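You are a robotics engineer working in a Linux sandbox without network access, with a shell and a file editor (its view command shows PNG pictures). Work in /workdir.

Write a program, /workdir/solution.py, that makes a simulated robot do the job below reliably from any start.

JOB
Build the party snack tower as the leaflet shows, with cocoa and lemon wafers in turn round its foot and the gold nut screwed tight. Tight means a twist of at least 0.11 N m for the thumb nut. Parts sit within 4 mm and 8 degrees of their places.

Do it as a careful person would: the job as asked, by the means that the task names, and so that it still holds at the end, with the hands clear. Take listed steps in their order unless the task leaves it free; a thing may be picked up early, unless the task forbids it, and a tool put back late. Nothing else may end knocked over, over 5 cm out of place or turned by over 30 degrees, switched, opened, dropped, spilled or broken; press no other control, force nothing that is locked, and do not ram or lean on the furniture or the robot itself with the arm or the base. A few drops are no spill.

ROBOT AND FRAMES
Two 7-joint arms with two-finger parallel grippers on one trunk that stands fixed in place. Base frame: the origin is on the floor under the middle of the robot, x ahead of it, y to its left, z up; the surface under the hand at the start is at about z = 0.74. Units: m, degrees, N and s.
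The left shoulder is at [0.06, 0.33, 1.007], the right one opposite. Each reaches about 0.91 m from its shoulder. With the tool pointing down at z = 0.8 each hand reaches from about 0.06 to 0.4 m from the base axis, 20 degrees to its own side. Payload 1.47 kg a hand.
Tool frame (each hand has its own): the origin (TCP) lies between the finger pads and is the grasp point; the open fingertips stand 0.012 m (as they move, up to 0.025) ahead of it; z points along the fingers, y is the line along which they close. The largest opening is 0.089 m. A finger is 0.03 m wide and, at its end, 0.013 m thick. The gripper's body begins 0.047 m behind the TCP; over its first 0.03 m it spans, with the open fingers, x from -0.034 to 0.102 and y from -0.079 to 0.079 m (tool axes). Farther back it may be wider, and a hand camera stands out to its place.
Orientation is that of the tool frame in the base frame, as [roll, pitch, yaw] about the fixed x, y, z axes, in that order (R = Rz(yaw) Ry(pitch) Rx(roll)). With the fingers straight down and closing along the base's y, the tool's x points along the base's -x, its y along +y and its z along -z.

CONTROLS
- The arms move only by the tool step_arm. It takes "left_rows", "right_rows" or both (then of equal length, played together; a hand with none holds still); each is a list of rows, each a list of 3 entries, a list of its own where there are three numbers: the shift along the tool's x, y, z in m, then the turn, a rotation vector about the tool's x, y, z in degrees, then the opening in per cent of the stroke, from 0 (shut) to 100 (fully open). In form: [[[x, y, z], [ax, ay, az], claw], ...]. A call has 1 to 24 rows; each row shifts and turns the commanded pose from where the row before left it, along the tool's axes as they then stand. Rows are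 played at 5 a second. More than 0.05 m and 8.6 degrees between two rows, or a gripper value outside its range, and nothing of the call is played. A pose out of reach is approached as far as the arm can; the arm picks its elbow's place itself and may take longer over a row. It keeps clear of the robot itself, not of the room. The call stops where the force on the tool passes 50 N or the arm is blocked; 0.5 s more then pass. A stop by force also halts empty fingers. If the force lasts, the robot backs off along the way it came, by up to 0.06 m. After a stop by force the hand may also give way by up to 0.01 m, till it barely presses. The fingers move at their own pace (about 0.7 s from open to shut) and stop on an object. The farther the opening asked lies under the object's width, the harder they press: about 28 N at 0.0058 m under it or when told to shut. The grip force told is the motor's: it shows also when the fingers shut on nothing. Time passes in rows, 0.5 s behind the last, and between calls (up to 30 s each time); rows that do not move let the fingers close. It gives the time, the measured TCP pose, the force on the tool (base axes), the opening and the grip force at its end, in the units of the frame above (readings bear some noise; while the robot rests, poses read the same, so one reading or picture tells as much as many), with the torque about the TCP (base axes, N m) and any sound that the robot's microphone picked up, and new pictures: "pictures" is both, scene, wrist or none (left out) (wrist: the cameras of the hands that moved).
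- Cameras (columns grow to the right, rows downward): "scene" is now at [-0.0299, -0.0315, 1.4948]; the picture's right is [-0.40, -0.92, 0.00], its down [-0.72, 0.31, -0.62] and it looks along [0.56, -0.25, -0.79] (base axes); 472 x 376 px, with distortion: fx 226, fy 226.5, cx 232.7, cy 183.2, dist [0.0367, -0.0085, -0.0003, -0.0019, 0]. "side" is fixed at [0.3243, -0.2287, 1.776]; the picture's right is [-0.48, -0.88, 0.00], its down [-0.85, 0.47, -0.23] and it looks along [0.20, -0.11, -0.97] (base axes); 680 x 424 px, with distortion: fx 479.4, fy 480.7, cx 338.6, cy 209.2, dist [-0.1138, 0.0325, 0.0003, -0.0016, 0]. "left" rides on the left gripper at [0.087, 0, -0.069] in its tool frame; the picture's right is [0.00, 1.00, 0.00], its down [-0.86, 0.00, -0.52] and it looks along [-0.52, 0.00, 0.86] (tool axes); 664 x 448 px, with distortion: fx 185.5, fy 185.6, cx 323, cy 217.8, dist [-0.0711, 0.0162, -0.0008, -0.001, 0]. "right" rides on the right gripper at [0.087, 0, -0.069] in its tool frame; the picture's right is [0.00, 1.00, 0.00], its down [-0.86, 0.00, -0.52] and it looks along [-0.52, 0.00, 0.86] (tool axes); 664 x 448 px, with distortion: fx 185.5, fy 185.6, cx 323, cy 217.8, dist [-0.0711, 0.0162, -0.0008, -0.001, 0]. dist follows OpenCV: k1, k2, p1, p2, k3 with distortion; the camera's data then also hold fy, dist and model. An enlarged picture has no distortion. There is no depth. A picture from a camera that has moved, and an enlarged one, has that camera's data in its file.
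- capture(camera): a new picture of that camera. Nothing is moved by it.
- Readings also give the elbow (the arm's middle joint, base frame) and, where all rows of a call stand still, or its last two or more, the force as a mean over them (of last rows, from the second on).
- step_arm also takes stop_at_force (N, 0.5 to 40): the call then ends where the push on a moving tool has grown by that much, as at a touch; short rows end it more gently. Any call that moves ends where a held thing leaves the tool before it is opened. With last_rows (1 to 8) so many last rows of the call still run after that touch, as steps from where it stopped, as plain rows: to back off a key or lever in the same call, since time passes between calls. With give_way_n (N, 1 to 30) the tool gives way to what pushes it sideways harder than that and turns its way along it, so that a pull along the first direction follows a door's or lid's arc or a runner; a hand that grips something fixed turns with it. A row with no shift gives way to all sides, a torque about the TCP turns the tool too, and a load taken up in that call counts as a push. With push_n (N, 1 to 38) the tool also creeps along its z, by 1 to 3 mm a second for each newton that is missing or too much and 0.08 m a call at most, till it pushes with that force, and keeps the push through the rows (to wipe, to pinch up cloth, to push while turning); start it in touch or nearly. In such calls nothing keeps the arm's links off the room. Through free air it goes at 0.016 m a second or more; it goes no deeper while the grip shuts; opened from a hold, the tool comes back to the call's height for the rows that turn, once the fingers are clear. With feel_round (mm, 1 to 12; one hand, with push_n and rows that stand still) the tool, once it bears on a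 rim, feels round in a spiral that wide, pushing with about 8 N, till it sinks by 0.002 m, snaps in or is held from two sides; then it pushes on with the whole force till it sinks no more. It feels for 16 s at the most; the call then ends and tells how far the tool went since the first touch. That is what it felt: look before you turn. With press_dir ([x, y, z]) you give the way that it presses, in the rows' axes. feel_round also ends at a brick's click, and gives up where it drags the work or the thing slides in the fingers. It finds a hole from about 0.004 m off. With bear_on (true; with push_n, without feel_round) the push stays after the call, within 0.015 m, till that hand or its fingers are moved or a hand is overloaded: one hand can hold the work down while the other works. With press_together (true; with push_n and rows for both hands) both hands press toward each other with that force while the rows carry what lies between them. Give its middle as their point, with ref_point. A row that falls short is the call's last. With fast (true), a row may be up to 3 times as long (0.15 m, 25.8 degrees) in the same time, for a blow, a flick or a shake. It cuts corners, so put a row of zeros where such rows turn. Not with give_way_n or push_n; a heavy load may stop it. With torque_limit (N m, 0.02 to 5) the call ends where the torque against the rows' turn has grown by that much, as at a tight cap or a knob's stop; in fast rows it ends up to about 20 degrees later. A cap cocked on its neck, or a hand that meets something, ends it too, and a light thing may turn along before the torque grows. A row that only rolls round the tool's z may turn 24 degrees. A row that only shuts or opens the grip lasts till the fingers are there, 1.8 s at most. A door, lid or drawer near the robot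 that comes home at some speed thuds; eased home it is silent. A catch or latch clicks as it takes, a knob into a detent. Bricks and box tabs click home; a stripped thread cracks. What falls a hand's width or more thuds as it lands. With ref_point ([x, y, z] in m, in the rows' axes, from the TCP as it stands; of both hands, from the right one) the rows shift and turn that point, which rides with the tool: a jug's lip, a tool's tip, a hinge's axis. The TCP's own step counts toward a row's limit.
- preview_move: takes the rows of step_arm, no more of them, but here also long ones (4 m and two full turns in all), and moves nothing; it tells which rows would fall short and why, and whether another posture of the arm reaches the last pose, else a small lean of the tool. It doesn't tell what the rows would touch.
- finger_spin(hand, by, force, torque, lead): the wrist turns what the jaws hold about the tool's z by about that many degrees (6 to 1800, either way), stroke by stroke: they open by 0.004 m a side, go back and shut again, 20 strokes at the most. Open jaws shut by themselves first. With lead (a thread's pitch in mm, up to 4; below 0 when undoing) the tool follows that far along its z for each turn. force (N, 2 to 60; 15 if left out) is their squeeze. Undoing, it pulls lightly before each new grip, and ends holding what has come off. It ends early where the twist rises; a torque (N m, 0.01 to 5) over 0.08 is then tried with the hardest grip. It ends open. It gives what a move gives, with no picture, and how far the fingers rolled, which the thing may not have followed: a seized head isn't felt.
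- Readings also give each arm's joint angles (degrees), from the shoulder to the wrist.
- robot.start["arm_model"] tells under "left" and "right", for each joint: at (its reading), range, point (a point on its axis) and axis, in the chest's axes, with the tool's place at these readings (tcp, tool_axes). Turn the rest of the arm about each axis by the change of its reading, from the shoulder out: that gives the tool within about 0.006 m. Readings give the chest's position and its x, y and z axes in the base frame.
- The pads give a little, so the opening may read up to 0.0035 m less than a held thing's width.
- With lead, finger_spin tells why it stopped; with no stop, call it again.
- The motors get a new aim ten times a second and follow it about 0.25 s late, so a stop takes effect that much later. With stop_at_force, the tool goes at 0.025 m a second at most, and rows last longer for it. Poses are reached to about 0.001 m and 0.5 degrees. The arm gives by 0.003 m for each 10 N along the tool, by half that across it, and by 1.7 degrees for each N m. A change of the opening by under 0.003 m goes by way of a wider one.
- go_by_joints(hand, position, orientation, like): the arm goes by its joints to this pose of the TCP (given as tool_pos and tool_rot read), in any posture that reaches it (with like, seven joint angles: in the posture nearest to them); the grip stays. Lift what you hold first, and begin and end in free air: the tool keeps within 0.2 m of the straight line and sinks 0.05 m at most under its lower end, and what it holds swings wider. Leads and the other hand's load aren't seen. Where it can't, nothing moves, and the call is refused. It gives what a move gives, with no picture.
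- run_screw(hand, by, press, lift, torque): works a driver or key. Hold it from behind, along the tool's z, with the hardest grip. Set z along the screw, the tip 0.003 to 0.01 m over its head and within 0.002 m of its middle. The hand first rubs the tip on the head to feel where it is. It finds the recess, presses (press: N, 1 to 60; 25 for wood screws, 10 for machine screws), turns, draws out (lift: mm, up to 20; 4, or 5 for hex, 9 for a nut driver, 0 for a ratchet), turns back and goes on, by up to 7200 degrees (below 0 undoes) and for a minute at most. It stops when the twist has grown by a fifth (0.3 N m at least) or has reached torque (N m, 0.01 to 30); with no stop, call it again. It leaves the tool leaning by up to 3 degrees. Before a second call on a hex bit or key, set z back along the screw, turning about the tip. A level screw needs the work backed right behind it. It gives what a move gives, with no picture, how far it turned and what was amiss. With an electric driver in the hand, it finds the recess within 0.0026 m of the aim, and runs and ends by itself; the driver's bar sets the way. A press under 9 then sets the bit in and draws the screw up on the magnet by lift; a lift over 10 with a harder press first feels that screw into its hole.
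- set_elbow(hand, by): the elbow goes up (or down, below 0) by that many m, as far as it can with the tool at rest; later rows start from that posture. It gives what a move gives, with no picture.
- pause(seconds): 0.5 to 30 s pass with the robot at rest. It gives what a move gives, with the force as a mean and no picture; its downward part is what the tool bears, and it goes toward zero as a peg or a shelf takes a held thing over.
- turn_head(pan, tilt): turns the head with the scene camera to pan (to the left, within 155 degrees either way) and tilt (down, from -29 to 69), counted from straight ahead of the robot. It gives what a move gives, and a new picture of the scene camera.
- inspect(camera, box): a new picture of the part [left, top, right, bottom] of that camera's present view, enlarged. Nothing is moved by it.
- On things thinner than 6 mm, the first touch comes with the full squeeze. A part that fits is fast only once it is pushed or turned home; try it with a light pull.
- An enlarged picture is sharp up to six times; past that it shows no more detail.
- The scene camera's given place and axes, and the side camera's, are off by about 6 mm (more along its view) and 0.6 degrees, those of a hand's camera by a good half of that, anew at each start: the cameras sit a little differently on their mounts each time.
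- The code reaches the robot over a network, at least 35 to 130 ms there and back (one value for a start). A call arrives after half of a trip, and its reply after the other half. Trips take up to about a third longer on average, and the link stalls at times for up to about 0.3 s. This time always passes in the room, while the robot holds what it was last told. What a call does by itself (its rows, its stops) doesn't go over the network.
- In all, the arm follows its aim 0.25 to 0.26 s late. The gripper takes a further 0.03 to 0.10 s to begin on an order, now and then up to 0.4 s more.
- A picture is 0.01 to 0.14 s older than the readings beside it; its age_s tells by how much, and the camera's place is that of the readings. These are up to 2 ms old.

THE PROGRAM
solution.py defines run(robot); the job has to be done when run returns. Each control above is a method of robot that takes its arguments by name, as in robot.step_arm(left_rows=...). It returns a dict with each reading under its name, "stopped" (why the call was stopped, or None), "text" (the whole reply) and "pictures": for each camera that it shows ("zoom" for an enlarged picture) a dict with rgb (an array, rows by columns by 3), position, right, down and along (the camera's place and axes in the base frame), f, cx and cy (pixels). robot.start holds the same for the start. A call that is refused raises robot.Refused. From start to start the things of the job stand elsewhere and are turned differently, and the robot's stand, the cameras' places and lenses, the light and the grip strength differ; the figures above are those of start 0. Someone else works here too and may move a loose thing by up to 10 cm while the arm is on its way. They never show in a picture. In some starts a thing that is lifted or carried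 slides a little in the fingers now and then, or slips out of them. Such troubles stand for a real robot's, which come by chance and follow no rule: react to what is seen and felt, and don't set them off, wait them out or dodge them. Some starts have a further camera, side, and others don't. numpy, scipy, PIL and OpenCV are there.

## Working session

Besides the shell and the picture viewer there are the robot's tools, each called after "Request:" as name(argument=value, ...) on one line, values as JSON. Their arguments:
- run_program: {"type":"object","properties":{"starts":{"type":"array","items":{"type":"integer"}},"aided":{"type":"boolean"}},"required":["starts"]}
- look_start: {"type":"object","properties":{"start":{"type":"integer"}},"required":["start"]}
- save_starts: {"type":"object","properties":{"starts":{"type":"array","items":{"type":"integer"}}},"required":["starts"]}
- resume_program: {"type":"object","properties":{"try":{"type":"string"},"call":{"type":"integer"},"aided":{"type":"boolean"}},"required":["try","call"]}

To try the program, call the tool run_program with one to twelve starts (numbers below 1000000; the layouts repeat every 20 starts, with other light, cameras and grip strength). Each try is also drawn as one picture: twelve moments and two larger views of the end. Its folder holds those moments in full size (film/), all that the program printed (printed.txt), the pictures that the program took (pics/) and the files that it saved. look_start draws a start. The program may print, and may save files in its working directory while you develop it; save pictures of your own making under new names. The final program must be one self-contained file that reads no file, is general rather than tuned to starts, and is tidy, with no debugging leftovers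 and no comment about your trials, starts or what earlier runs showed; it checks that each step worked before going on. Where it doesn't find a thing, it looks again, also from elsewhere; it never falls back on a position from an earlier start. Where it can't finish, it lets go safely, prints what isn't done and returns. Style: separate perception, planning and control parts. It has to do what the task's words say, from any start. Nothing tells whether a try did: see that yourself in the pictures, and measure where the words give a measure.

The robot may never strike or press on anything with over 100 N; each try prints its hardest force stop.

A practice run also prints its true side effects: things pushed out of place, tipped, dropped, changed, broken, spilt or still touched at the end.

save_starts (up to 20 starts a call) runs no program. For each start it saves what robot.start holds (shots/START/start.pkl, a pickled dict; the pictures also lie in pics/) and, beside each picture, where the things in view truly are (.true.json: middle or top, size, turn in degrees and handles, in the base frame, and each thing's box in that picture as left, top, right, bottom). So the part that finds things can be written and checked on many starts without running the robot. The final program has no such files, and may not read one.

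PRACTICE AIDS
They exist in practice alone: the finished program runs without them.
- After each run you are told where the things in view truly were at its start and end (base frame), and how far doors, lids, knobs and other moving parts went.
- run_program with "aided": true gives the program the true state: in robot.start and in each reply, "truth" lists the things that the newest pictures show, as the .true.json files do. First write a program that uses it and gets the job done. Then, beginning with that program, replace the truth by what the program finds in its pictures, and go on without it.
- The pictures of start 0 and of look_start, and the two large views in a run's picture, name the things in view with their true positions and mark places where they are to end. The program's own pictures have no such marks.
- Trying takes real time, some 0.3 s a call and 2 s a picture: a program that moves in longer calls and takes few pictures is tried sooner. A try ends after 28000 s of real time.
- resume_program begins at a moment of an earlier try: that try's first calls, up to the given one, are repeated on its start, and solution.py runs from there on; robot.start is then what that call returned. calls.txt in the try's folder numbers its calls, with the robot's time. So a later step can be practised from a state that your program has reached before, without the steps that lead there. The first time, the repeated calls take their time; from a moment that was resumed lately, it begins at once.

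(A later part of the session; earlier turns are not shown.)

```bash
cd /workdir; ls; ls runs | tail -20; cat tools/sm.sh; cat tools/lg.sh; wc -l src/*; ls runs/022_start26
```

```text
dev
pics
runs
shots
solution.py
src
start0
tools
view
014_start9
015_start15
016_start0
016_start15
016_start6
016_start9
017_start0
017_start15
017_start6
017_start9
018_start0
018_start15
018_start9
019_start9
020_start9
021_start15
022_start11
022_start12
022_start26
022_start29
#!/bin/bash
# sm.sh RUN FROMPATTERN [N]: compact summary from the first line that matches
awk -v pat="$2" '$0~pat{p=1} p' /workdir/runs/$1/log.txt | grep -E '^(STOCK|PICK|INSERT|EXAM|MISHAP|GIVEUP|END|Trace|NUT)|   load|   tower' | sed -E 's/^   //; s/ \([-0-9. ]+y[-0-9.]+ t[0-9.]+\) (moved|tool)/ \1/; s/ wafer//; s/ moved//; s/mint //' | cut -c1-110 | head -${3:-60} | awk '/^(load|tower)/{printf "%s; ", $0; next} {print}'
#!/bin/bash
# summary of a run's log
for r in "$@"; do echo "== $r"; grep -E '^(CAL|STOCK|PICK|INSERT|EXAM|MISHAP|GIVEUP|END|Trace|NUT|[A-Za-z]*Error)|   load' /workdir/runs/$r/log.txt | sed -E 's/ wafer//; s/^   //' | cut -c1-130; done
  112 src/a_geometry.py
  247 src/b_shapes.py
  525 src/c_perception.py
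  294 src/d_planning.py
  137 src/e_control.py
  373 src/f_job.py
  132 src/z_debug.py
 1820 total
calls.txt
film
film.png
log.txt
o
pics
printed.txt
s
solution.py
start.pkl
v
```

```bash
cd /workdir; cat src/a_geometry.py src/b_shapes.py
```

```text
"""Builds the party snack tower with a two-armed robot.

The file has five parts: geometry and part models, perception, planning, control and the job itself.
Poses are 4 x 4 matrices in the robot's base frame; lengths are in metres and angles in degrees.
"""
import collections
import contextlib
import functools
import itertools

import cv2
import numpy as np
from scipy.optimize import least_squares
from scipy.spatial.transform import Rotation
from scipy.stats import qmc

# ======================================================================================================
# Geometry
# ======================================================================================================

X, Y, Z = np.eye(3)


def unit(vectors):
    return vectors / np.maximum(np.linalg.norm(vectors, axis=-1, keepdims=True), 1e-12)


def shift(x=0.0, y=0.0, z=0.0):
    pose = np.eye(4)
    pose[:3, 3] = x, y, z
    return pose


def turn(axis, degrees=1.0):
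    pose = np.eye(4)
    pose[:3, :3] = Rotation.from_rotvec(np.radians(degrees) * np.asarray(axis, float)).as_matrix()
    return pose


def pose_of(position, axes):
    """The pose at a position whose axes are nearest to the given columns."""
    pose = shift(*position)
    pose[:3, :3] = Rotation.from_matrix(axes).as_matrix()
    return pose


def inverse(pose):
    return np.linalg.inv(pose)


def raised(pose, height):
    return shift(0, 0, height) @ pose


def carry(pose, points):
    """Maps points by one pose or by a stack of poses."""
    return points @ np.swapaxes(pose[..., :3, :3], -1, -2) + pose[..., None, :3, 3]


def twists(steps):
    """Poses for rows of [shift, rotation vector in radians]."""
    steps = np.atleast_2d(steps)
    poses = np.tile(np.eye(4), (len(steps), 1, 1))
    poses[:, :3, :3] = Rotation.from_rotvec(steps[:, 3:]).as_matrix()
    poses[:, :3, 3] = steps[:, :3]
    return poses


def rotation_between(first, second):
    """Rotation vector in degrees, in the first pose's axes, that turns it into the second."""
    return np.degrees(Rotation.from_matrix(first[:3, :3].T @ second[:3, :3]).as_rotvec())


def distance(first, second):
    return float(np.linalg.norm(first[:3, 3] - second[:3, 3]))


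def blend(first, second, share):
    pose = first @ turn(rotation_between(first, second), share)
    pose[:3, 3] = first[:3, 3] + share * (second[:3, 3] - first[:3, 3])
    return pose


def heading(pose):
    return np.degrees(np.arctan2(pose[1, 0], pose[0, 0]))


def tilt(pose):
    return np.degrees(np.arccos(np.clip(pose[..., 2, 2], -1, 1)))


def upright(pose):
    return shift(*pose[:3, 3]) @ turn(Z, heading(pose))


def pointing_down(yaw=0.0, pitch=0.0):
    """Tool orientation with the fingers down; at yaw 0 the hand camera is on the robot's side."""
    return turn(Z, yaw) @ turn(Y, 180 + pitch)


def polygon(radius, corners=36, centre=(0.0, 0.0), phase=0.0):
    angles = np.radians(phase) + np.arange(corners) * 2 * np.pi / corners
    return np.asarray(centre) + radius * np.c_[np.cos(angles), np.sin(angles)]


def hexagon(across_flats):
    return polygon(across_flats / np.sqrt(3), 6)


def rectangle(length, width, centre=(0.0, 0.0), angle=0.0):
    corners = np.array([[1, -1], [1, 1], [-1, 1], [-1, -1]]) * [length / 2, width / 2] + centre
    return corners @ turn(Z, angle)[:2, :2].T


# ======================================================================================================
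# Models of the parts and of the hand
# ======================================================================================================

def along_loop(corners, spacing):
    """Evenly spread points on a closed outline, and the outline's direction at each."""
    sides = np.roll(corners, -1, 0) - corners
    counts = np.maximum(1, np.round(np.linalg.norm(sides, axis=1) / spacing)).astype(int)
    index = np.repeat(np.arange(len(corners)), counts)
    share = np.concatenate([(np.arange(count) + 0.5) / count for count in counts])
    return corners[index] + share[:, None] * sides[index], unit(sides)[index]


class Solid:
    """A convex block between a lower and an upper outline. A hollow one is cut out of the others."""

    def __init__(self, outline, bottom, top, upper=None, hollow=False, pose=np.eye(4), drawn=True):
        upper = outline if upper is None else upper
        self.lower = carry(pose, np.c_[outline, np.full(len(outline), bottom)])
        self.upper = carry(pose, np.c_[upper, np.full(len(outline), top)])
        self.corners = np.r_[self.lower, self.upper]
        self.sign, self.drawn = -1 if hollow else 1, drawn
        self.walls = unit(np.cross(np.roll(self.lower, -1, 0) - self.lower, self.upper - self.lower))
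        self.normals = np.r_[self.walls, [-pose[:3, 2], pose[:3, 2]]]
        self.offsets = (self.normals * np.r_[self.lower, self.lower[:1], self.upper[:1]]).sum(1)

    def edges(self, spacing=0.004):
        """Rows of point, direction and two wall normals; an edge with normals shows only as an outline."""
        rows = []
        for loop in (self.lower, self.upper):
            if len(loop) > 12:
                points, directions = loop, unit(np.roll(loop, -1, 0) - np.roll(loop, 1, 0))
            else:
                points, directions = along_loop(loop, spacing)
            rows.append(np.c_[points, directions, np.zeros((len(points), 6))])
        rise = self.upper - self.lower
        count = int(np.linalg.norm(rise[0]) / (1.25 * spacing))
        smooth = np.c_[self.walls, np.roll(self.walls, 1, 0)] * (len(rise) > 6)
        rows += [np.c_[self.lower + (k + 0.5) / count * rise, unit(rise), smooth] for k in range(count)]
        return np.vstack(rows)

    def skin(self, spacing):
        """Points that cover the surface."""
        def shares(first, second):
            return np.linspace(0, 1, 2 + int(np.linalg.norm(second - first, axis=-1).max() / spacing))
        loops = [self.lower + share * (self.upper - self.lower) for share in shares(self.lower, self.upper)]
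        for cap in (self.lower, self.upper):
            loops += [cap + share * (cap.mean(0) - cap) for share in shares(cap, cap.mean(0))[1:-1]]
        return np.vstack([np.r_[loop, along_loop(loop, spacing)[0]] for loop in loops])


class Shape:
    """What a kind of thing looks like, how it can lie on the table and under which turns it stays the same."""

    def __init__(self, name, solids, colours=None, symmetry=1, rests=(), outline=None):
        self.name, self.solids, self.colours, self.symmetry = name, solids, colours, symmetry
        self.normals = np.vstack([solid.normals for solid in solids]).astype(np.float32)
        self.offsets = np.concatenate([solid.offsets for solid in solids]).astype(np.float32)
        self.firsts = np.cumsum([0] + [len(solid.offsets) for solid in solids[:-1]])
        self.signs = np.array([solid.sign for solid in solids])
        self.corners = np.vstack([solid.corners for solid in solids])
        self.middle = (self.corners.min(0) + self.corners.max(0)) / 2
        self.radius = np.linalg.norm(self.corners - self.middle, axis=1).max()
        self.height = self.corners[:, 2].max()
        edges = np.vstack([solid.edges() for solid in solids if solid.drawn] + ([] if outline is None else [outline]))
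        self.edges = edges[np.unique(edges[:, :3].round(5), axis=0, return_index=True)[1]]
        self.rests = [np.eye(4)] + [self.laid_down(turn(axis, angle)) for axis, angle in rests]

    def laid_down(self, rotation):
        middle = carry(rotation, self.middle[None])[0]
        return shift(-middle[0], -middle[1], -carry(rotation, self.corners)[:, 2].min()) @ rotation

    def contains(self, points, slack=0.0):
        outside = np.maximum.reduceat(points.astype(np.float32) @ self.normals.T - self.offsets, self.firsts, 1)
        return (outside < slack * self.signs) @ self.signs > 0

    def thickness(self, eye, points):
        """How much of the shape lies between the eye and each of the points."""
        rays = (points - eye).astype(np.float32)
        slopes = rays @ self.normals.T
        crossings = (self.offsets - self.normals @ eye.astype(np.float32)) / np.where(slopes == 0, 1e-12, slopes)
        enter = np.maximum.reduceat(np.where(slopes < 0, crossings, 0), self.firsts, 1).clip(0, 1)
        leave = np.minimum.reduceat(np.where(slopes >= 0, crossings, 1), self.firsts, 1).clip(0, 1)
        return np.maximum(leave - enter, 0) @ self.signs * np.linalg.norm(rays, axis=1)

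    def core(self):
        """Points spread through the inside."""
        points = np.random.default_rng(0).uniform(self.corners.min(0), self.corners.max(0), (4000, 3))
        return points[self.contains(points)][:120]

    def cloud(self):
        """Points that cover the outside closely."""
        points = np.vstack([solid.skin(0.0022) for solid in self.solids if solid.sign > 0])
        points = points[np.unique((points / 0.001).round(), axis=0, return_index=True)[1]]
        return points[self.contains(points, 0.0002)].astype(np.float32)

    def spins(self, most=24):
        count = min(self.symmetry, most)
        return np.array([turn(Z, 360 * k / count) for k in range(count)])


def recess(outline, mouth, floor, top, chamfer):
    return [Solid(outline, floor, top - chamfer, hollow=True), Solid(outline, top - chamfer, top, mouth, hollow=True)]


def ring_of_six(radius, height):
    return [turn(Z, 90 + 60 * k) @ shift(radius, 0, height) for k in range(6)]


POCKETS = [pocket @ turn(Z, 90) for pocket in ring_of_six(0.0539, 0.012)]
HOLES = ring_of_six(0.0418, 0.005)
ROUND = 360
THREAD_PITCH = 1.25  # millimetres
GOLD = {"yellow": 1, "gold": 1, "copper": 1}


def base_shape():
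    solids = [Solid(polygon(0.0852, 48), 0, 0.012), Solid(polygon(0.0727, 48), 0.012, 0.034)]
    solids += recess(hexagon(0.0246), hexagon(0.0286), 0.012, 0.034, 0.002)
    for angle in range(90, 450, 60):
        pocket, mouth = (rectangle(0.0215 + extra, 0.0414 + extra, (0.0539, 0), angle) for extra in (0, 0.004))
        solids += recess(pocket, mouth, 0.012, 0.034, 0.002)
    return Shape("base", solids, {"white": 1, "card": 1, "pink": 1}, 6)


def tier_shape():
    solids = [Solid(polygon(0.0636, 48), 0, 0.005), Solid(polygon(0.0577, 48), 0.005, 0.0175),
              Solid(polygon(0.016, 24), 0.0175, 0.0255), Solid(hexagon(0.0168), 0, 0.0255, hollow=True)]
    for hole in HOLES:
        solids += recess(polygon(0.0105, 16, hole[:2, 3]), polygon(0.0123, 16, hole[:2, 3]), 0.005, 0.0175, 0.0018)
    return Shape("upper tier", solids, {"white": 1, "card": 0.4}, 6)


def star_shape():
    points = polygon(0.0238, 5, (0, 0.062), 90)
    notches = polygon(0.0119, 5, (0, 0.062), 126)
    standing = turn(X, 90)
    solids = [Solid(np.array([(0, 0.062), notches[k - 1], points[k], notches[k]]), -0.0038, 0.0038, pose=standing,
                    drawn=False) for k in range(5)]
    outline = Solid(np.stack([points, notches], 1).reshape(-1, 2), -0.0038, 0.0038, pose=standing).edges(0.003)
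    return Shape("star", solids + [Solid(polygon(0.0038, 16), 0, 0.05)], {"red": 1}, 2, [(X, 90)], outline)


def collar_shape(name, inner, height):
    solids = [Solid(polygon(inner + 0.002, 72), 0, height), Solid(polygon(inner, 72), 0, height, hollow=True)]
    return Shape(name, solids, GOLD, ROUND)


def wafer_shape(name, colours):
    return Shape(name, [Solid(rectangle(0.0392, 0.0192), 0, 0.0912)], colours, 2, [(X, 90), (Y, 90)])


BASE, TIER, STAR = base_shape(), tier_shape(), star_shape()
POST = Shape("post", [Solid(hexagon(0.024), 0, 0.1355), Solid(hexagon(0.0159), 0.1355, 0.1585),
                      Solid(polygon(0.0039, 16), 0.1585, 0.1735)], {"wood": 1, "brown": 1, "card": 1}, 6, [(X, 90)])
COCOA = wafer_shape("cocoa wafer", {"cocoa": 1, "brown": 0.5, "card": 0.4, "white": 0.3})
LEMON = wafer_shape("lemon wafer", {"yellow": 1, "gold": 0.5, "card": 0.4, "white": 0.3})
LARGE_COLLAR, SMALL_COLLAR = collar_shape("large collar", 0.0743, 0.034), collar_shape("small collar", 0.0594, 0.03)
COLLARS = (LARGE_COLLAR, SMALL_COLLAR)
ROLL = Shape("mint roll", [Solid(polygon(0.0098, 24), 0.0023, 0.0658), Solid(polygon(0.0098, 24), 0, 0.0023, drawn=False),
                           Solid(polygon(0.0098, 24), 0.0658, 0.069, polygon(0.0095, 24))],
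             {"blue": 1, "white": 0.7, "card": 0.3}, ROUND, [(X, 90)])
NUT = Shape("nut", [Solid(polygon(0.0107, 24), 0, 0.015), Solid(polygon(0.0144, 24), 0.015, 0.035),
                    *recess(polygon(0.0043, 16), polygon(0.0055, 16), 0, 0.035, 0.0012)],
            GOLD, ROUND, [(X, 90), (X, 180)])
HOLDER = Shape("holder", [Solid(rectangle(0.11, 0.048), 0, 0.0233)], {"brown": 1, "cocoa": 0.7}, 2)
POST_IN_HOLDER, STAR_IN_HOLDER = shift(-0.03, 0, 0.0045), shift(0.035, 0, 0.0045)


def fingertip(opening):
    """How far the fingertips stand ahead of the tool's origin."""
    return np.sqrt(0.055 ** 2 - (opening / 2 - 0.009) ** 2) - 0.0299


def block(x, y, z, upper_y=None):
    """A box given by its spans; its span in y may be another at the upper end."""
    def outline(span):
        return rectangle(x[1] - x[0], abs(span[1] - span[0]), (np.mean(x), np.mean(span)))
    return Solid(outline(y), *z, outline(upper_y or y))


@functools.lru_cache(None)
def hand_model(millimetres):
    """For an opening: the shape that hides things from the hand camera, and points that cover the whole hand."""
    half, tip = millimetres / 2000, fingertip(millimetres / 1000)
    fingers, limbs = [], []
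    for side in (1, -1):
        def span(inner, outer):
            return side * (half + inner), side * (half + outer)
        fingers += [block((-0.015, 0.015), span(0, 0.007), (tip - 0.04, tip)),
                    block((-0.009, 0.009), span(0.007, 0.013), (tip - 0.04, tip - 0.007)),
                    block((-0.009, 0.009), span(0, 0.031), (tip - 0.06, tip - 0.04), span(0, 0.014))]
        limbs += [block((-0.013, 0.013), (side * 0.008, side * 0.03), (-0.066, tip - 0.042), span(0, 0.016)),
                  block((-0.009, 0.009), span(0, 0.031), (tip - 0.068, tip - 0.06)),
                  block((-0.007, 0.007), (side * 0.05, side * 0.087), (-0.09, -0.045), (side * 0.061, side * 0.075))]
    palm = Solid(rectangle(0.068, 0.1), -0.08, -0.045, rectangle(0.042, 0.092))
    fittings = [block((-0.056, -0.033), (-0.016, 0.016), (-0.126, -0.08)),
                block((0.075, 0.111), (-0.015, 0.015), (-0.104, -0.063)),
                block((0.037, 0.085), (-0.005, 0.005), (-0.135, -0.095)),
                block((-0.0375, 0.0375), (-0.05, 0.05), (-0.15, -0.08))]
    wrist = Solid(polygon(0.058, 12), -0.3, -0.15)
    skin = [solid.skin(0.006) for solid in fingers] + [solid.skin(0.012) for solid in limbs + [palm] + fittings]
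    return Shape("hand", fingers + limbs + [palm]), np.vstack(skin + [wrist.skin(0.03)]).astype(np.float32)


class Part:
    """One thing on the table, in the hand or on the tower."""

    def __init__(self, shape, pose):
        self.shape, self.pose = shape, pose

    @property
    def middle(self):
        return carry(self.pose, self.shape.middle[None])[0]

    def thickness(self, eye, points):
        back = inverse(self.pose)
        return self.shape.thickness(carry(back, eye[None])[0], carry(back, points))


class Slot:
    """A part's place in the base's frame.

    The part is held `over` that place for a last look, meets a close fit `depth` above it, and may be let go once
    it is within `play` of it.
    """

    def __init__(self, shape, pose, over, depth, play, on_post=True):
        self.shape, self.pose, self.on_post = shape, pose, on_post
        self.over, self.depth, self.play = over, depth, play


def leaflet_steps():
    """The leaflet's steps in their order; the slots of one step may be filled in any order."""
    tier = shift(0, 0, 0.1475)
    return [[Slot(POST, shift(0, 0, 0.012), 0.04, 0.022, 0.01)],
            [Slot((COCOA, LEMON)[k % 2], pocket, 0.04, 0.022, 0.01, False) for k, pocket in enumerate(POCKETS)],
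            [Slot(LARGE_COLLAR, shift(0, 0, 0.012), 0.08, 0.022, 0.052, False)],
            [Slot(TIER, tier, 0.052, 0.023, 0.01)],
            [Slot(NUT, shift(0, 0, 0.173), 0.03, 0.012, 0.0098)],
            [Slot(ROLL, tier @ hole, 0.03, 0.0125, 0.006) for hole in HOLES],
            [Slot(SMALL_COLLAR, tier @ shift(0, 0, 0.005), 0.057, 0.0125, 0.01)],
            [Slot(STAR, shift(0, 0, 0.1917), 0.035, 0.0163, 0.008)]]
```

```bash
cd /workdir; cat src/c_perception.py
```

```text
# ======================================================================================================
# Perception
# ======================================================================================================

# Colours as log(red / green), log(blue / green) and log(green), each less that of the table's wood.
PALETTE = {
    "wood": [(-0.06, 0.06, 0.22), (0, 0, 0), (0.02, -0.02, -0.25), (0.04, -0.06, -0.5), (0.02, -0.15, -0.05)],
    "white": [(-0.22, 0.32, 0.6), (-0.22, 0.31, 0.35), (-0.22, 0.31, 0.1), (-0.21, 0.3, -0.3)],
    "card": [(-0.14, 0.22, 0.4), (-0.14, 0.22, 0.15)],
    "pink": [(0.42, 0.49, -0.48), (0.25, 0.42, -0.26), (0.42, 0.45, -1.2)],
    "red": [(1.0, 0.24, -1.05), (0.65, 0.15, -0.7), (0.9, 0.2, -1.6)],
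    "brown": [(0.06, 0.08, -0.43), (0.12, 0, -0.7)],
    "cocoa": [(0.04, 0.23, -0.46), (0.18, 0.02, -0.95), (0.08, 0.2, -0.9), (0.2, 0.08, -1.3)],
    "yellow": [(-0.05, -0.6, 0.27), (-0.03, -0.55, -0.1), (-0.1, -0.35, 0.55), (-0.02, -1.0, 0.1)],
    "gold": [(0.14, -0.55, -0.4), (0.2, -1.04, -0.45), (0.2, -0.7, -0.9)],
    "copper": [(0.6, -0.6, -0.9), (0.45, -0.3, -0.7), (0.6, -0.4, -1.3)],
    "blue": [(-0.38, 0.64, -0.82), (-0.28, 0.5, -0.45), (-0.38, 0.64, -1.4), (-0.5, 0.62, -0.2)],
    "black": [(-0.2, 0.3, -1.0), (-0.2, 0.3, -1.6)],
}
OPPONENTS = np.array([[1, -1, 0], [0, -1, 1], [0, 1, 0]], np.float32)
# How far a fit may shift (m) and turn (radians) a part from where it was expected.
ON_TABLE = np.array([0.008, 0.008, 0, 0, 0, 0.2])
UNDER_TOWER = np.array([0.008, 0.008, 0.001, 0, 0, 0.12])
ON_POST = np.array([0, 0, 0.0005, 0.035, 0.035, 0.06])
SUNK = np.array([0, 0.0015, 0.0015, 0.01, 0, 0.02])
SHIFTED = np.array([0.004, 0.0015, 0.0015, 0.01, 0.012, 0.02])
SWUNG = np.array([0.004, 0.0015, 0.004, 0.02, 0.12, 0.02])
PINCHED = np.array([0.002, 0.001, 0.002, 0.05, 0.05, 0.07])
UNSETTLED = np.array([0.004, 0.004, 0.004, 0.1, 0.1, 0.1])
RESTARTS = [shift(*offset) @ turn(Z, yaw) for offset in [(0, 0), *polygon(0.013, 4)] for yaw in (0, -28, 28)]
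# Agreement above which a fit is beyond doubt, shows a new part, confirms a known one, and below which that is gone.
CLEAR, FOUND, SURE, GONE = 0.58, 0.47, 0.38, 0.27
SOUGHT = (TIER, LARGE_COLLAR, SMALL_COLLAR, LEMON, COCOA, ROLL, NUT, HOLDER, STAR, POST)
DRAWS = np.r_[np.zeros((1, 6)), qmc.Sobol(6, seed=0).random(1024) * 2 - 1]


class Camera:
    """How a hand camera really sits on its mount, and the colour in which it shows the table."""

    def __init__(self):
        self.correction, self.wood = np.eye(4), None


def camera_pose(picture):
    return pose_of(picture["position"], np.c_[picture["right"], picture["down"], picture["along"]])


class View:
    """One picture of a hand camera, with the hand and its load as they stood in it."""

    def __init__(self, picture, camera, hand):
        self.camera, self.hand, self.load = camera, hand, []
        self.mount = camera_pose(picture)
        self.focal, self.centre = picture["f"], np.array([picture["cx"], picture["cy"]]) - 0.5
        self.size = np.array(picture["rgb"].shape[1::-1])
        self.image = cv2.GaussianBlur(picture["rgb"].astype(np.float32), (0, 0), 0.7) + 8
        self.colours = cv2.transform(np.log(self.image), OPPONENTS)
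        if camera.wood is None:
            sample = self.colours[::4, ::4].reshape(-1, 3)
            warmth = sample[:, 0] - sample[:, 1]
            camera.wood = np.median(sample[np.abs(warmth - np.percentile(warmth, 72)) < 0.18], 0)

    @property
    def pose(self):
        return self.mount @ self.camera.correction

    def labels(self):
        """For each pixel, the number of the nearest colour of the palette."""
        weights = np.array([3, 2, 0.7], np.float32)
        shades = np.vstack(list(PALETTE.values())).astype(np.float32) * weights
        numbers = np.repeat(np.arange(len(PALETTE)), [len(entry) for entry in PALETTE.values()]).astype(np.uint8)
        pixels = ((self.colours - self.camera.wood) * weights).reshape(-1, 3)
        return numbers[(2 * pixels @ shades.T - (shades ** 2).sum(1)).argmax(1)].reshape(self.colours.shape[:2])

    def tint(self, colours):
        return np.array([colours.get(name, 0) for name in PALETTE], np.float32)[self.labels]

    def project(self, points):
        pose = self.pose
        local = (points - pose[:3, 3]) @ pose[:3, :3]
        return self.focal * local[:, :2] / np.maximum(local[:, 2:], 1e-3) + self.centre

    def shows(self, points, blockers):
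        """Which of the points lie in the picture and behind neither the hand nor one of the blockers."""
        pixels, eye = self.project(points), self.pose[:3, 3]
        inside = ((pixels > 4) & (pixels < self.size - 5)).all(1)
        return unhidden(eye, points, [self.hand] + self.load + blockers, inside)

    def flatten(self, image, chart, height):
        """The image as it falls on a level plane over the chart."""
        lens = np.array([[self.focal, 0, self.centre[0]], [0, self.focal, self.centre[1]], [0, 0, 1]])
        plane = np.array([[0, chart.cell, chart.low[0]], [chart.cell, 0, chart.low[1]], [0, 0, height], [0, 0, 1]])
        return cv2.warpPerspective(image, lens @ inverse(self.pose)[:3] @ plane, chart.size[::-1],
                                   flags=cv2.INTER_LINEAR | cv2.WARP_INVERSE_MAP)


def unhidden(eye, points, blockers, wanted):
    rays, wanted = unit(points - eye), wanted.copy()
    for part in blockers:
        towards = part.middle - eye
        near = np.flatnonzero(wanted & (towards @ towards - (rays @ towards) ** 2 < part.shape.radius ** 2))
        if len(near):
            wanted[near] = part.thickness(eye, points[near]) < 0.0004
    return wanted


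def facing_edges(part, eye):
    """Points on the part's edges and outlines as seen from the eye, and their directions."""
    edges = part.shape.edges
    sight = carry(inverse(part.pose), eye[None]) - edges[:, :3]
    edges = edges[(sight * edges[:, 6:9]).sum(1) * (sight * edges[:, 9:]).sum(1) <= 0]
    return carry(part.pose, edges[:, :3]), edges[:, 3:6] @ part.pose[:3, :3].T


class Trace:
    """The edges that a view should show of a part, and the contrast that it does show across each."""
    STEP = 0.5

    def __init__(self, part, view, others):
        points, directions = facing_edges(part, view.pose[:3, 3])
        shown = view.shows(points, [part] + others)
        self.view, self.points = view, points[shown]
        self.pixels = view.project(self.points)
        self.along = unit(view.project(self.points + 1e-4 * directions[shown]) - self.pixels)
        self.across = self.along[:, ::-1] * [1, -1]
        self.slopes = np.stack([((view.project(self.points + 1e-5 * axis) - self.pixels) * self.across).sum(1)
                                for axis in (X, Y, Z)], 1) / 1e-5
        self.grain = max(1.0, 0.0005 * view.focal / np.linalg.norm(part.middle - view.pose[:3, 3]))

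    def jacobian(self, frame):
        """Pixels by which each edge moves for a twist of the part in the given frame."""
        return np.c_[self.slopes @ frame[:3, :3], np.cross(self.points - frame[:3, 3], self.slopes) @ frame[:3, :3]]

    def ridges(self, reach):
        """Offsets across the edges, how clearly an edge shows at each, and the finer place of that edge."""
        offsets = np.arange(-reach - 1.5, reach + 1.6, self.STEP)
        spots = self.pixels[:, None] + offsets[:, None] * self.across[:, None]
        profile = sum(cv2.remap(self.view.image, (spots + side * self.along[:, None]).astype(np.float32), None,
                                cv2.INTER_LINEAR, borderMode=cv2.BORDER_REPLICATE) for side in (-1.5, 0, 1.5))
        steps = cv2.transform((profile[:, 4:] - profile[:, :-4]) / profile.mean(1, keepdims=True), OPPONENTS)
        contrast = np.sqrt(steps ** 2 @ np.ones(3, np.float32))
        before, here, after = contrast[:, :-2], contrast[:, 1:-1], contrast[:, 2:]
        clarity = ((here >= before) & (here > after)) * here ** 2 / (here ** 2 + 0.06 ** 2)
        finer = 0.5 * self.STEP * (before - after) / np.minimum(before - 2 * here + after, -1e-6)
        return offsets[3:-3], clarity.astype(np.float32), finer

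    def nearest(self, reach):
        """Offset and clarity of the best edge near each expected one; the reach widens in close views."""
        reach = round(2 * reach * self.grain) / 2
        offsets, clarity, finer = self.ridges(reach)
        rows, best = np.arange(len(clarity)), (clarity * np.exp(-(offsets / reach) ** 2)).argmax(1)
        return offsets[best] + finer[rows, best].clip(-0.5, 0.5), clarity[rows, best]


def traces(parts, views, others):
    found = [Trace(part, view, [other for other in parts + others if other is not part])
             for part in parts for view in views]
    return [trace for trace in found if len(trace.points) >= 4]


def best_draw(found, frame, spread):
    """Of many twists within the spread, the one that lays the most edges on edges of the pictures."""
    draws, total = DRAWS * spread, 0
    for trace in found:
        moves = (trace.jacobian(frame) @ draws.T).astype(np.float32)
        reach = int(np.clip(np.abs(moves).max(), 4, 45))
        offsets, clarity, _ = trace.ridges(reach)
        blur = max(0.7, moves.std() / 5) / Trace.STEP
        sharp, wide = (cv2.GaussianBlur(clarity, (0, 1), scale * blur) * 2.5 * blur for scale in (1, 3))
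        columns = ((moves + reach) / Trace.STEP + 0.5).clip(0, len(offsets) - 1).astype(np.int32)
        total = total + np.take_along_axis(np.minimum(sharp, 1) - np.minimum(wide, 1), columns, 1).sum(0)
    return draws[np.argmax(total - 0.04 * total.max() * DRAWS ** 2 @ (spread > 0))]


def best_step(found, frame, spread, moved, reach):
    """The twist that best closes the gaps to the nearest edges, with outliers weighed down."""
    slopes = np.vstack([trace.jacobian(frame) for trace in found]) * spread
    gaps, clarity = (np.concatenate(column) for column in zip(*[trace.nearest(reach) for trace in found]))
    step, prior = np.zeros(6), 6.0
    for _ in range(8):
        weights = clarity / (1 + ((slopes @ step - gaps) / (0.25 * reach)) ** 2)
        step = np.linalg.solve(slopes.T @ (slopes * weights[:, None]) + prior * np.eye(6),
                               slopes.T @ (weights * gaps) - prior * moved / np.maximum(spread, 1e-9))
    return step * spread


def align(parts, views, others, spread, frame=None):
    """Moves the parts as one, within the spread (m and radians in the frame), until their edges match the views."""
    frame = shift(*parts[0].middle) if frame is None else frame
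    moved = np.zeros(6)
    for share, reach in ((1, 0), (0.35, 0), (0, 3), (0, 2)):
        found = traces(parts, views, others)
        if not found:
            return
        step = best_step(found, frame, spread, moved, reach) if reach else best_draw(found, frame, share * spread)
        moved += step * (spread > 0)
        motion = frame @ twists(step)[0] @ inverse(frame)
        frame = motion @ frame
        for part in parts:
            part.pose = motion @ part.pose


def edge_matches(part, views, others):
    """For each point on the edges that the views should show of the part, how well they do, from 0 to 1."""
    matches = [np.zeros(0)]
    for trace in traces([part], views, others):
        gaps, clarity = trace.nearest(2)
        matches.append(clarity * np.exp(-(gaps / trace.grain) ** 2))
    return np.concatenate(matches)


def evidence(part, views, others):
    """The matches of the part's edges, weighed down where the views do not show its colours."""
    others = [other for other in others if other is not part]
    core, tints = carry(part.pose, part.shape.core), [[0.5]]
    for view in views:
        columns, rows = view.project(core[view.shows(core, others)]).round().astype(int).T
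        tints.append(np.array([part.shape.colours.get(name, 0) for name in PALETTE])[view.labels[rows, columns]])
    return edge_matches(part, views, others) * min(1, np.concatenate(tints).mean() / 0.5)


def agreement(part, views, others):
    """How well the views show the part at its pose, from 0 to 1; None if they cannot tell."""
    matches = evidence(part, views, others)
    return float(matches.mean()) if len(matches) >= 25 else None


def calibrate(camera, base, views, others):
    """Finds how the camera sits on its mount from views of the base, and the base's pose with it."""
    for spread in (np.array([0.012, 0.012, 0.006, 0, 0, 0.1]), np.array([0.002, 0.002, 0.002, 0.01, 0.01, 0.02])):
        matches = []
        for view in views:
            seen = Part(BASE, base.pose)
            align([seen], [view], others, spread)
            if (agreement(seen, [view], others) or 0) > SURE:
                trace = Trace(seen, view, others)
                gaps, clarity = trace.nearest(2)
                matches.append((view, carry(inverse(seen.pose), trace.points), trace.across,
                                trace.pixels + gaps[:, None] * trace.across, clarity / np.hypot(1, 2 * gaps)))
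        start = base.pose

        def misfit(values):
            camera.correction = twists(values[:6])[0]
            base.pose = shift(*values[6:9]) @ start @ turn(Z, np.degrees(values[9]))
            errors = [((view.project(carry(base.pose, points)) - pixels) * across).sum(1) * weights
                      for view, points, across, pixels, weights in matches]
            return np.concatenate(errors + [values / np.array([0.002] * 3 + [0.004] * 3 + [0.02] * 3 + [0.2])])
        misfit(least_squares(misfit, np.zeros(10), x_scale=1e-3, max_nfev=20).x)


class Chart:
    """A grid over a piece of the table; rows run along x and columns along y."""

    def __init__(self, low, high, cell):
        self.low, self.cell = np.array(low, float), cell
        self.size = tuple(int(count) for count in (np.array(high) - self.low) / cell)

    def index(self, points):
        cells = ((points[..., :2] - self.low.astype(points.dtype)) / self.cell + 0.5).astype(np.int32)
        return cells[..., 0].clip(0, self.size[0] - 1), cells[..., 1].clip(0, self.size[1] - 1)

    def place(self, row, column):
        return self.low + self.cell * np.array([row, column])


def votes(views, chart, colours, heights):
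    """For each height, the share of the views that show the colours on the line through each cell."""
    sums = np.zeros((len(heights), *chart.size, 2), np.float32)
    for view in views:
        image = cv2.blur(np.dstack([view.tint(colours), 1 - view.tint({"black": 1})]), (2, 2))
        sums += [view.flatten(image, chart, height) for height in heights]
    return sums[..., 0] / (sums[..., 1] + 0.3)


def peaks(score, count):
    """The cells of the highest peaks."""
    rows, columns = np.nonzero((score == cv2.dilate(score, np.ones((9, 9)))) & (score > 0.25))
    return sorted(zip(rows, columns), key=lambda cell: -score[cell])[:count]


def candidates(shape, rest, views, chart, table, field, count):
    """Poses on the field at which the views show the shape's colours within it, but neither beside nor above it."""
    top = carry(rest, shape.corners)[:, 2].max()
    levels = [0.3 * top, 0.6 * top, 0.92 * top]
    maps = votes(views, chart, shape.colours, table + np.array(levels + [top + 0.025]))
    half = int(shape.radius / chart.cell) + 4
    cells = np.stack(np.mgrid[-half:half + 1, -half:half + 1], -1).reshape(-1, 2) * chart.cell
    period = 360 / shape.symmetry if tilt(rest) % 180 < 1 else 360
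    yaws, scores = np.arange(0, period, min(15, 0.6 / shape.radius)), []
    for yaw in yaws:
        score = 0
        for level, shares in zip(levels, maps):
            points = carry(inverse(turn(Z, yaw) @ rest), np.c_[cells, np.full(len(cells), level)])
            inside = shape.contains(points, chart.cell / 3).reshape(2 * half + 1, -1).astype(np.float32)
            around = cv2.dilate(inside, np.ones((7, 7))) - inside
            inside, around = inside / max(inside.sum(), 1), around / max(around.sum(), 1)
            score = score + cv2.filter2D(shares, -1, inside - 0.7 * around)
        scores.append(score - 0.5 * cv2.filter2D(maps[3], -1, inside))
    which = np.argmax(scores, 0)
    return [shift(*chart.place(*cell), table) @ turn(Z, yaws[which[cell]]) @ rest
            for cell in peaks(np.max(scores, 0) * field, count)]


def pink_rings(views, chart, table):
    """Poses at which the views show the pink flange of the base."""
    radii = np.hypot(*np.mgrid[-40:41, -40:41]) * chart.cell
    flange, around = (radii > 0.076) & (radii < 0.085), (radii > 0.09) & (radii < 0.1)
    shares = votes(views, chart, {"pink": 1}, [table + 0.012])[0]
    score = cv2.filter2D(shares, -1, flange / flange.sum() - around / around.sum())
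    return [shift(*chart.place(*cell), table) for cell in peaks(score, 1)]


def overlap(first, second):
    """Whether two parts would fill the same space."""
    return any(one.shape.contains(carry(inverse(one.pose) @ other.pose, other.shape.core)).mean() > 0.15
               for one, other in ((first, second), (second, first)))


def closest_views(views, point, count=4):
    """The views that have the point in the picture, the nearest first."""
    having = [view for view in views if view.shows(point[None], [])[0]]
    return sorted(having, key=lambda view: np.linalg.norm(view.pose[:3, 3] - point))[:count]


def fit_from(shape, pose, views, known, spread):
    part = Part(shape, pose)
    align([part], views, known, spread)
    return agreement(part, views, known) or 0, part


def best_of(fits):
    return max(fits, key=lambda fit: fit[0])


def fit_guesses(shape, poses, views, known, spread=ON_TABLE):
    """Fits the shape from each guessed pose; gives (agreement, part), the best first."""
    guesses = [Part(shape, pose) for pose in poses]
    fits = [fit_from(shape, guess.pose, closest_views(views, guess.middle), known, spread)
            for guess in guesses if not any(overlap(guess, other) for other in known)]
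    return sorted(fits, key=lambda fit: -fit[0])


def polish(fit, views, known):
    """Fits a part on the table anew from poses round about, for as long as that makes a doubtful fit better."""
    for _ in range(3):
        score, part = fit
        if not GONE / 1.3 < score < CLEAR:
            break
        near, frame = closest_views(views, part.middle), shift(*part.middle) @ turn(Z, heading(part.pose))
        fit = best_of([fit] + [fit_from(part.shape, frame @ restart @ inverse(frame) @ part.pose, near, known, ON_TABLE)
                               for restart in RESTARTS])
        if fit[0] < score + 0.02:
            break
    return fit


class Tower:
    """The base and the slots filled so far. The post has play in its socket, and all that it bears leans with it."""

    def __init__(self, pose):
        self.pose, self.lean, self.filled = pose, np.eye(4), []

    def place_of(self, slot):
        return self.pose @ (self.lean if slot.on_post else np.eye(4)) @ slot.pose

    def group(self, on_post):
        parts = [Part(slot.shape, self.place_of(slot)) for slot in self.filled if slot.on_post == on_post]
        return parts if on_post else [Part(BASE, self.pose)] + parts

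    @property
    def parts(self):
        return self.group(False) + self.group(True)

    @property
    def top(self):
        return max(part.pose[2, 3] + part.shape.height for part in self.parts)

    def follow(self, views, others):
        """Fits the tower to the views from where it was last seen; tells how well they show it."""
        foot, crown = self.group(False), self.group(True)
        align(foot + crown, views, others, UNDER_TOWER, self.pose)
        self.pose = foot[0].pose
        if crown:
            align(crown, views, others + foot, ON_POST, crown[0].pose)
            self.lean = inverse(self.pose) @ crown[0].pose @ inverse(self.filled[0].pose)
        return self.agreement(views, others)

    def agreement(self, views, others):
        parts = self.parts
        matches = np.concatenate([evidence(part, views, parts + others) for part in parts])
        return matches.sum() / max(len(matches), 60)

    def search(self, views, chart, table, others):
        """Finds the tower anywhere on the chart; tells whether it did."""
        before = self.pose
        for ring in pink_rings(views, chart, table):
            near, fits = closest_views(views, ring[:3, 3], 3), []
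            for yaw in range(-24, 25, 12):
                self.pose = ring @ turn(Z, heading(before) + yaw)
                fits.append((self.follow(near, others), self.pose))
            found = best_of(fits)[1]
            fits = []
            for spin in BASE.spins() if self.filled else [np.eye(4)]:
                self.pose, self.lean = found @ spin, np.eye(4)
                fits.append((self.agreement(near, others) + 0.01 * np.trace(spin), self.pose))
            self.pose = best_of(fits)[1]
            if self.follow(near, others) > SURE:
                return True
        self.pose, self.lean = before, np.eye(4)
        return False


class Scene:
    """What is known of the table: the tower, the loose parts, the bare wood and what stands behind it all."""

    def __init__(self):
        self.chart, self.table = Chart((0.05, -1.0), (1.1, 0.4), 0.003), 0.74
        self.tower, self.loose = Tower(np.eye(4)), []
        self.bare, self.backdrop = np.zeros(self.chart.size, bool), np.full(self.chart.size, POST.height, np.float32)

    def parts(self, but=None):
        return self.tower.parts + [part for part in self.loose if part is not but]

    def having(self, shape):
        return [part for part in self.loose if part.shape is shape]

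    def follow_tower(self, views):
        self.tower.pose[2, 3] = self.table
        return (self.tower.follow(views, self.loose) > SURE
                or self.tower.search(views, self.chart, self.table, self.loose))

    def follow(self, part, views):
        """Fits a loose part to the views from where it was last seen; tells how well they show it, if they can."""
        near, others = closest_views(views, part.middle), self.parts(but=part)
        trial = Part(part.shape, part.pose)
        turnable = part.shape.symmetry < ROUND or 20 < tilt(part.pose) < 160
        align([trial], near, others, 0.5 * ON_TABLE * [1, 1, 1, 1, 1, turnable])
        score = agreement(trial, near, others)
        if score is not None:
            score, trial = polish((score, trial), near, others)
            if score > FOUND:
                part.pose = trial.pose
        return score

    def check(self, parts, views):
        """Fits the parts to the views and forgets those that are gone; tells whether all are still there."""
        scores = [self.follow(part, views) for part in parts]
        gone = [part for part, score in zip(parts, scores) if score is not None and score < GONE]
        self.loose = [part for part in self.loose if part not in gone]
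        return not gone

    def examine(self, slot, views):
        """The part that the views show in or on the slot, if any, and whether it sits as it should."""
        place = self.tower.place_of(slot)
        others = [part for part in self.parts() if part.shape is not slot.shape or distance(part.pose, place) > 0.01]
        poses = [place @ shift(0, 0, share * slot.depth) for share in (0, 0.5, 1)]
        if slot.shape in COLLARS:
            angle = np.degrees(slot.depth / slot.shape.radius / 2)
            poses += [poses[1] @ spin @ turn(X, angle) for spin in BASE.spins()]
        fits = fit_guesses(slot.shape, poses, views, others, UNSETTLED)
        if not fits or fits[0][0] < SURE:
            return None, False
        error = inverse(place) @ fits[0][1].pose
        aside = np.linalg.norm(carry(error, slot.shape.middle[None])[0] - slot.shape.middle)
        return fits[0][1], bool(aside < 0.0035 and tilt(error) < (2.5 if slot.shape in COLLARS else 6))

    def guesses(self, shape, rest, views, count):
        if shape in (POST, STAR) and tilt(rest) < 1:
            seat = POST_IN_HOLDER if shape is POST else STAR_IN_HOLDER
            return [holder.pose @ spin @ seat @ turn(Z, yaw) for holder in self.having(HOLDER)
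                    for spin in HOLDER.spins() for yaw in range(0, 360 // shape.symmetry, 20)]
        field = (self.backdrop < 0.03) & np.logical_or.accumulate(self.bare.sum(1) > 15)[:, None]
        return candidates(shape, rest, views, self.chart, self.table, field, count + 4)

    def take_stock(self, views, wanted):
        """Checks the known parts and seeks the missing ones of the wanted shapes; gives the shapes still missing."""
        self.check(list(self.loose), views)
        for index, shape in itertools.product(range(3), SOUGHT):
            lacking = wanted.count(shape) - len(self.having(shape))
            if index < len(shape.rests) and lacking > 0:
                poses = self.guesses(shape, shape.rests[index], views, wanted.count(shape))
                for fit in fit_guesses(shape, poses, views, self.parts())[:lacking + 2]:
                    if len(self.having(shape)) < wanted.count(shape):
                        score, part = polish(fit, views, self.parts())
                        if score > FOUND and not any(overlap(part, other) for other in self.parts()):
                            self.loose.append(part)
        return [shape for shape in SOUGHT if len(self.having(shape)) < wanted.count(shape)]

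    def map_table(self, views):
        """Marks the bare wood, and the heights of the leaning leaflets and of the wall behind the table."""
        wood, white = (votes(views, self.chart, {name: 1}, [self.table])[0] for name in ("wood", "white"))
        self.bare = cv2.morphologyEx(np.uint8(wood > 0.45), cv2.MORPH_OPEN, np.ones((3, 3))) > 0
        xs = self.chart.low[0] + self.chart.cell * np.arange(self.chart.size[0])
        paper = np.uint8(white > 0.55) * (xs > self.tower.pose[0, 3] + 0.1)[:, None]
        paper = cv2.morphologyEx(cv2.dilate(paper, np.ones((1, 7))), cv2.MORPH_OPEN, np.ones((5, 65)))
        paper[np.flatnonzero(self.bare.sum(1) > 15).max():] = 0
        covered = paper.any(0)
        front = np.percentile(xs[paper.argmax(0)[covered]], 15) if covered.any() else np.inf
        self.backdrop = np.outer(np.clip(2.1 * (xs - front), 0, 0.36), covered)
        self.backdrop[np.flatnonzero(self.bare.sum(1) > 15).max() + 3:] = 1.0


def follow_load(load, view, others):
    """Fits a part in the fingers to the view; it may have slid down, or less likely aside or round, since last seen."""
    tool, collar, fits = view.hand.pose, load.shape in COLLARS, []
    pads = pose_of(carry(tool, 0.018 * Z[None])[0], np.c_[np.cross(tool[:3, 1], Z), tool[:3, 1], Z])
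    changes = [(drop, 0, SUNK, 0.92 if drop else 1) for drop in (0, 0.003, 0.006, 0.009, 0.012, 0.016)]
    changes += [(0, 0, SHIFTED, 0.85)]
    changes += [(drop, swing, SWUNG, 0.6) for drop in (0, 0.007) for swing in (0, -12, 12, -26, 26)]
    count = max(len(edge_matches(Part(load.shape, tool @ load.pose), [view], others)), 20)
    for drop, swing, spread, belief in changes:
        part = Part(load.shape, raised(pads @ turn(Y, swing) @ inverse(pads) @ tool @ load.pose, -drop))
        for share in (1, 0.3) if collar else (0,):
            align([part], [view], others, np.maximum(spread, share * PINCHED), pads)
        matches = edge_matches(part, [view], others)
        score = matches.sum() / max(len(matches), count)
        fits.append((belief * (score - GONE), score, part))
    _, score, part = best_of(fits)
    if score > SURE:
        load.pose = inverse(tool) @ part.pose
    view.load = [Part(load.shape, tool @ load.pose)]
    return score
```

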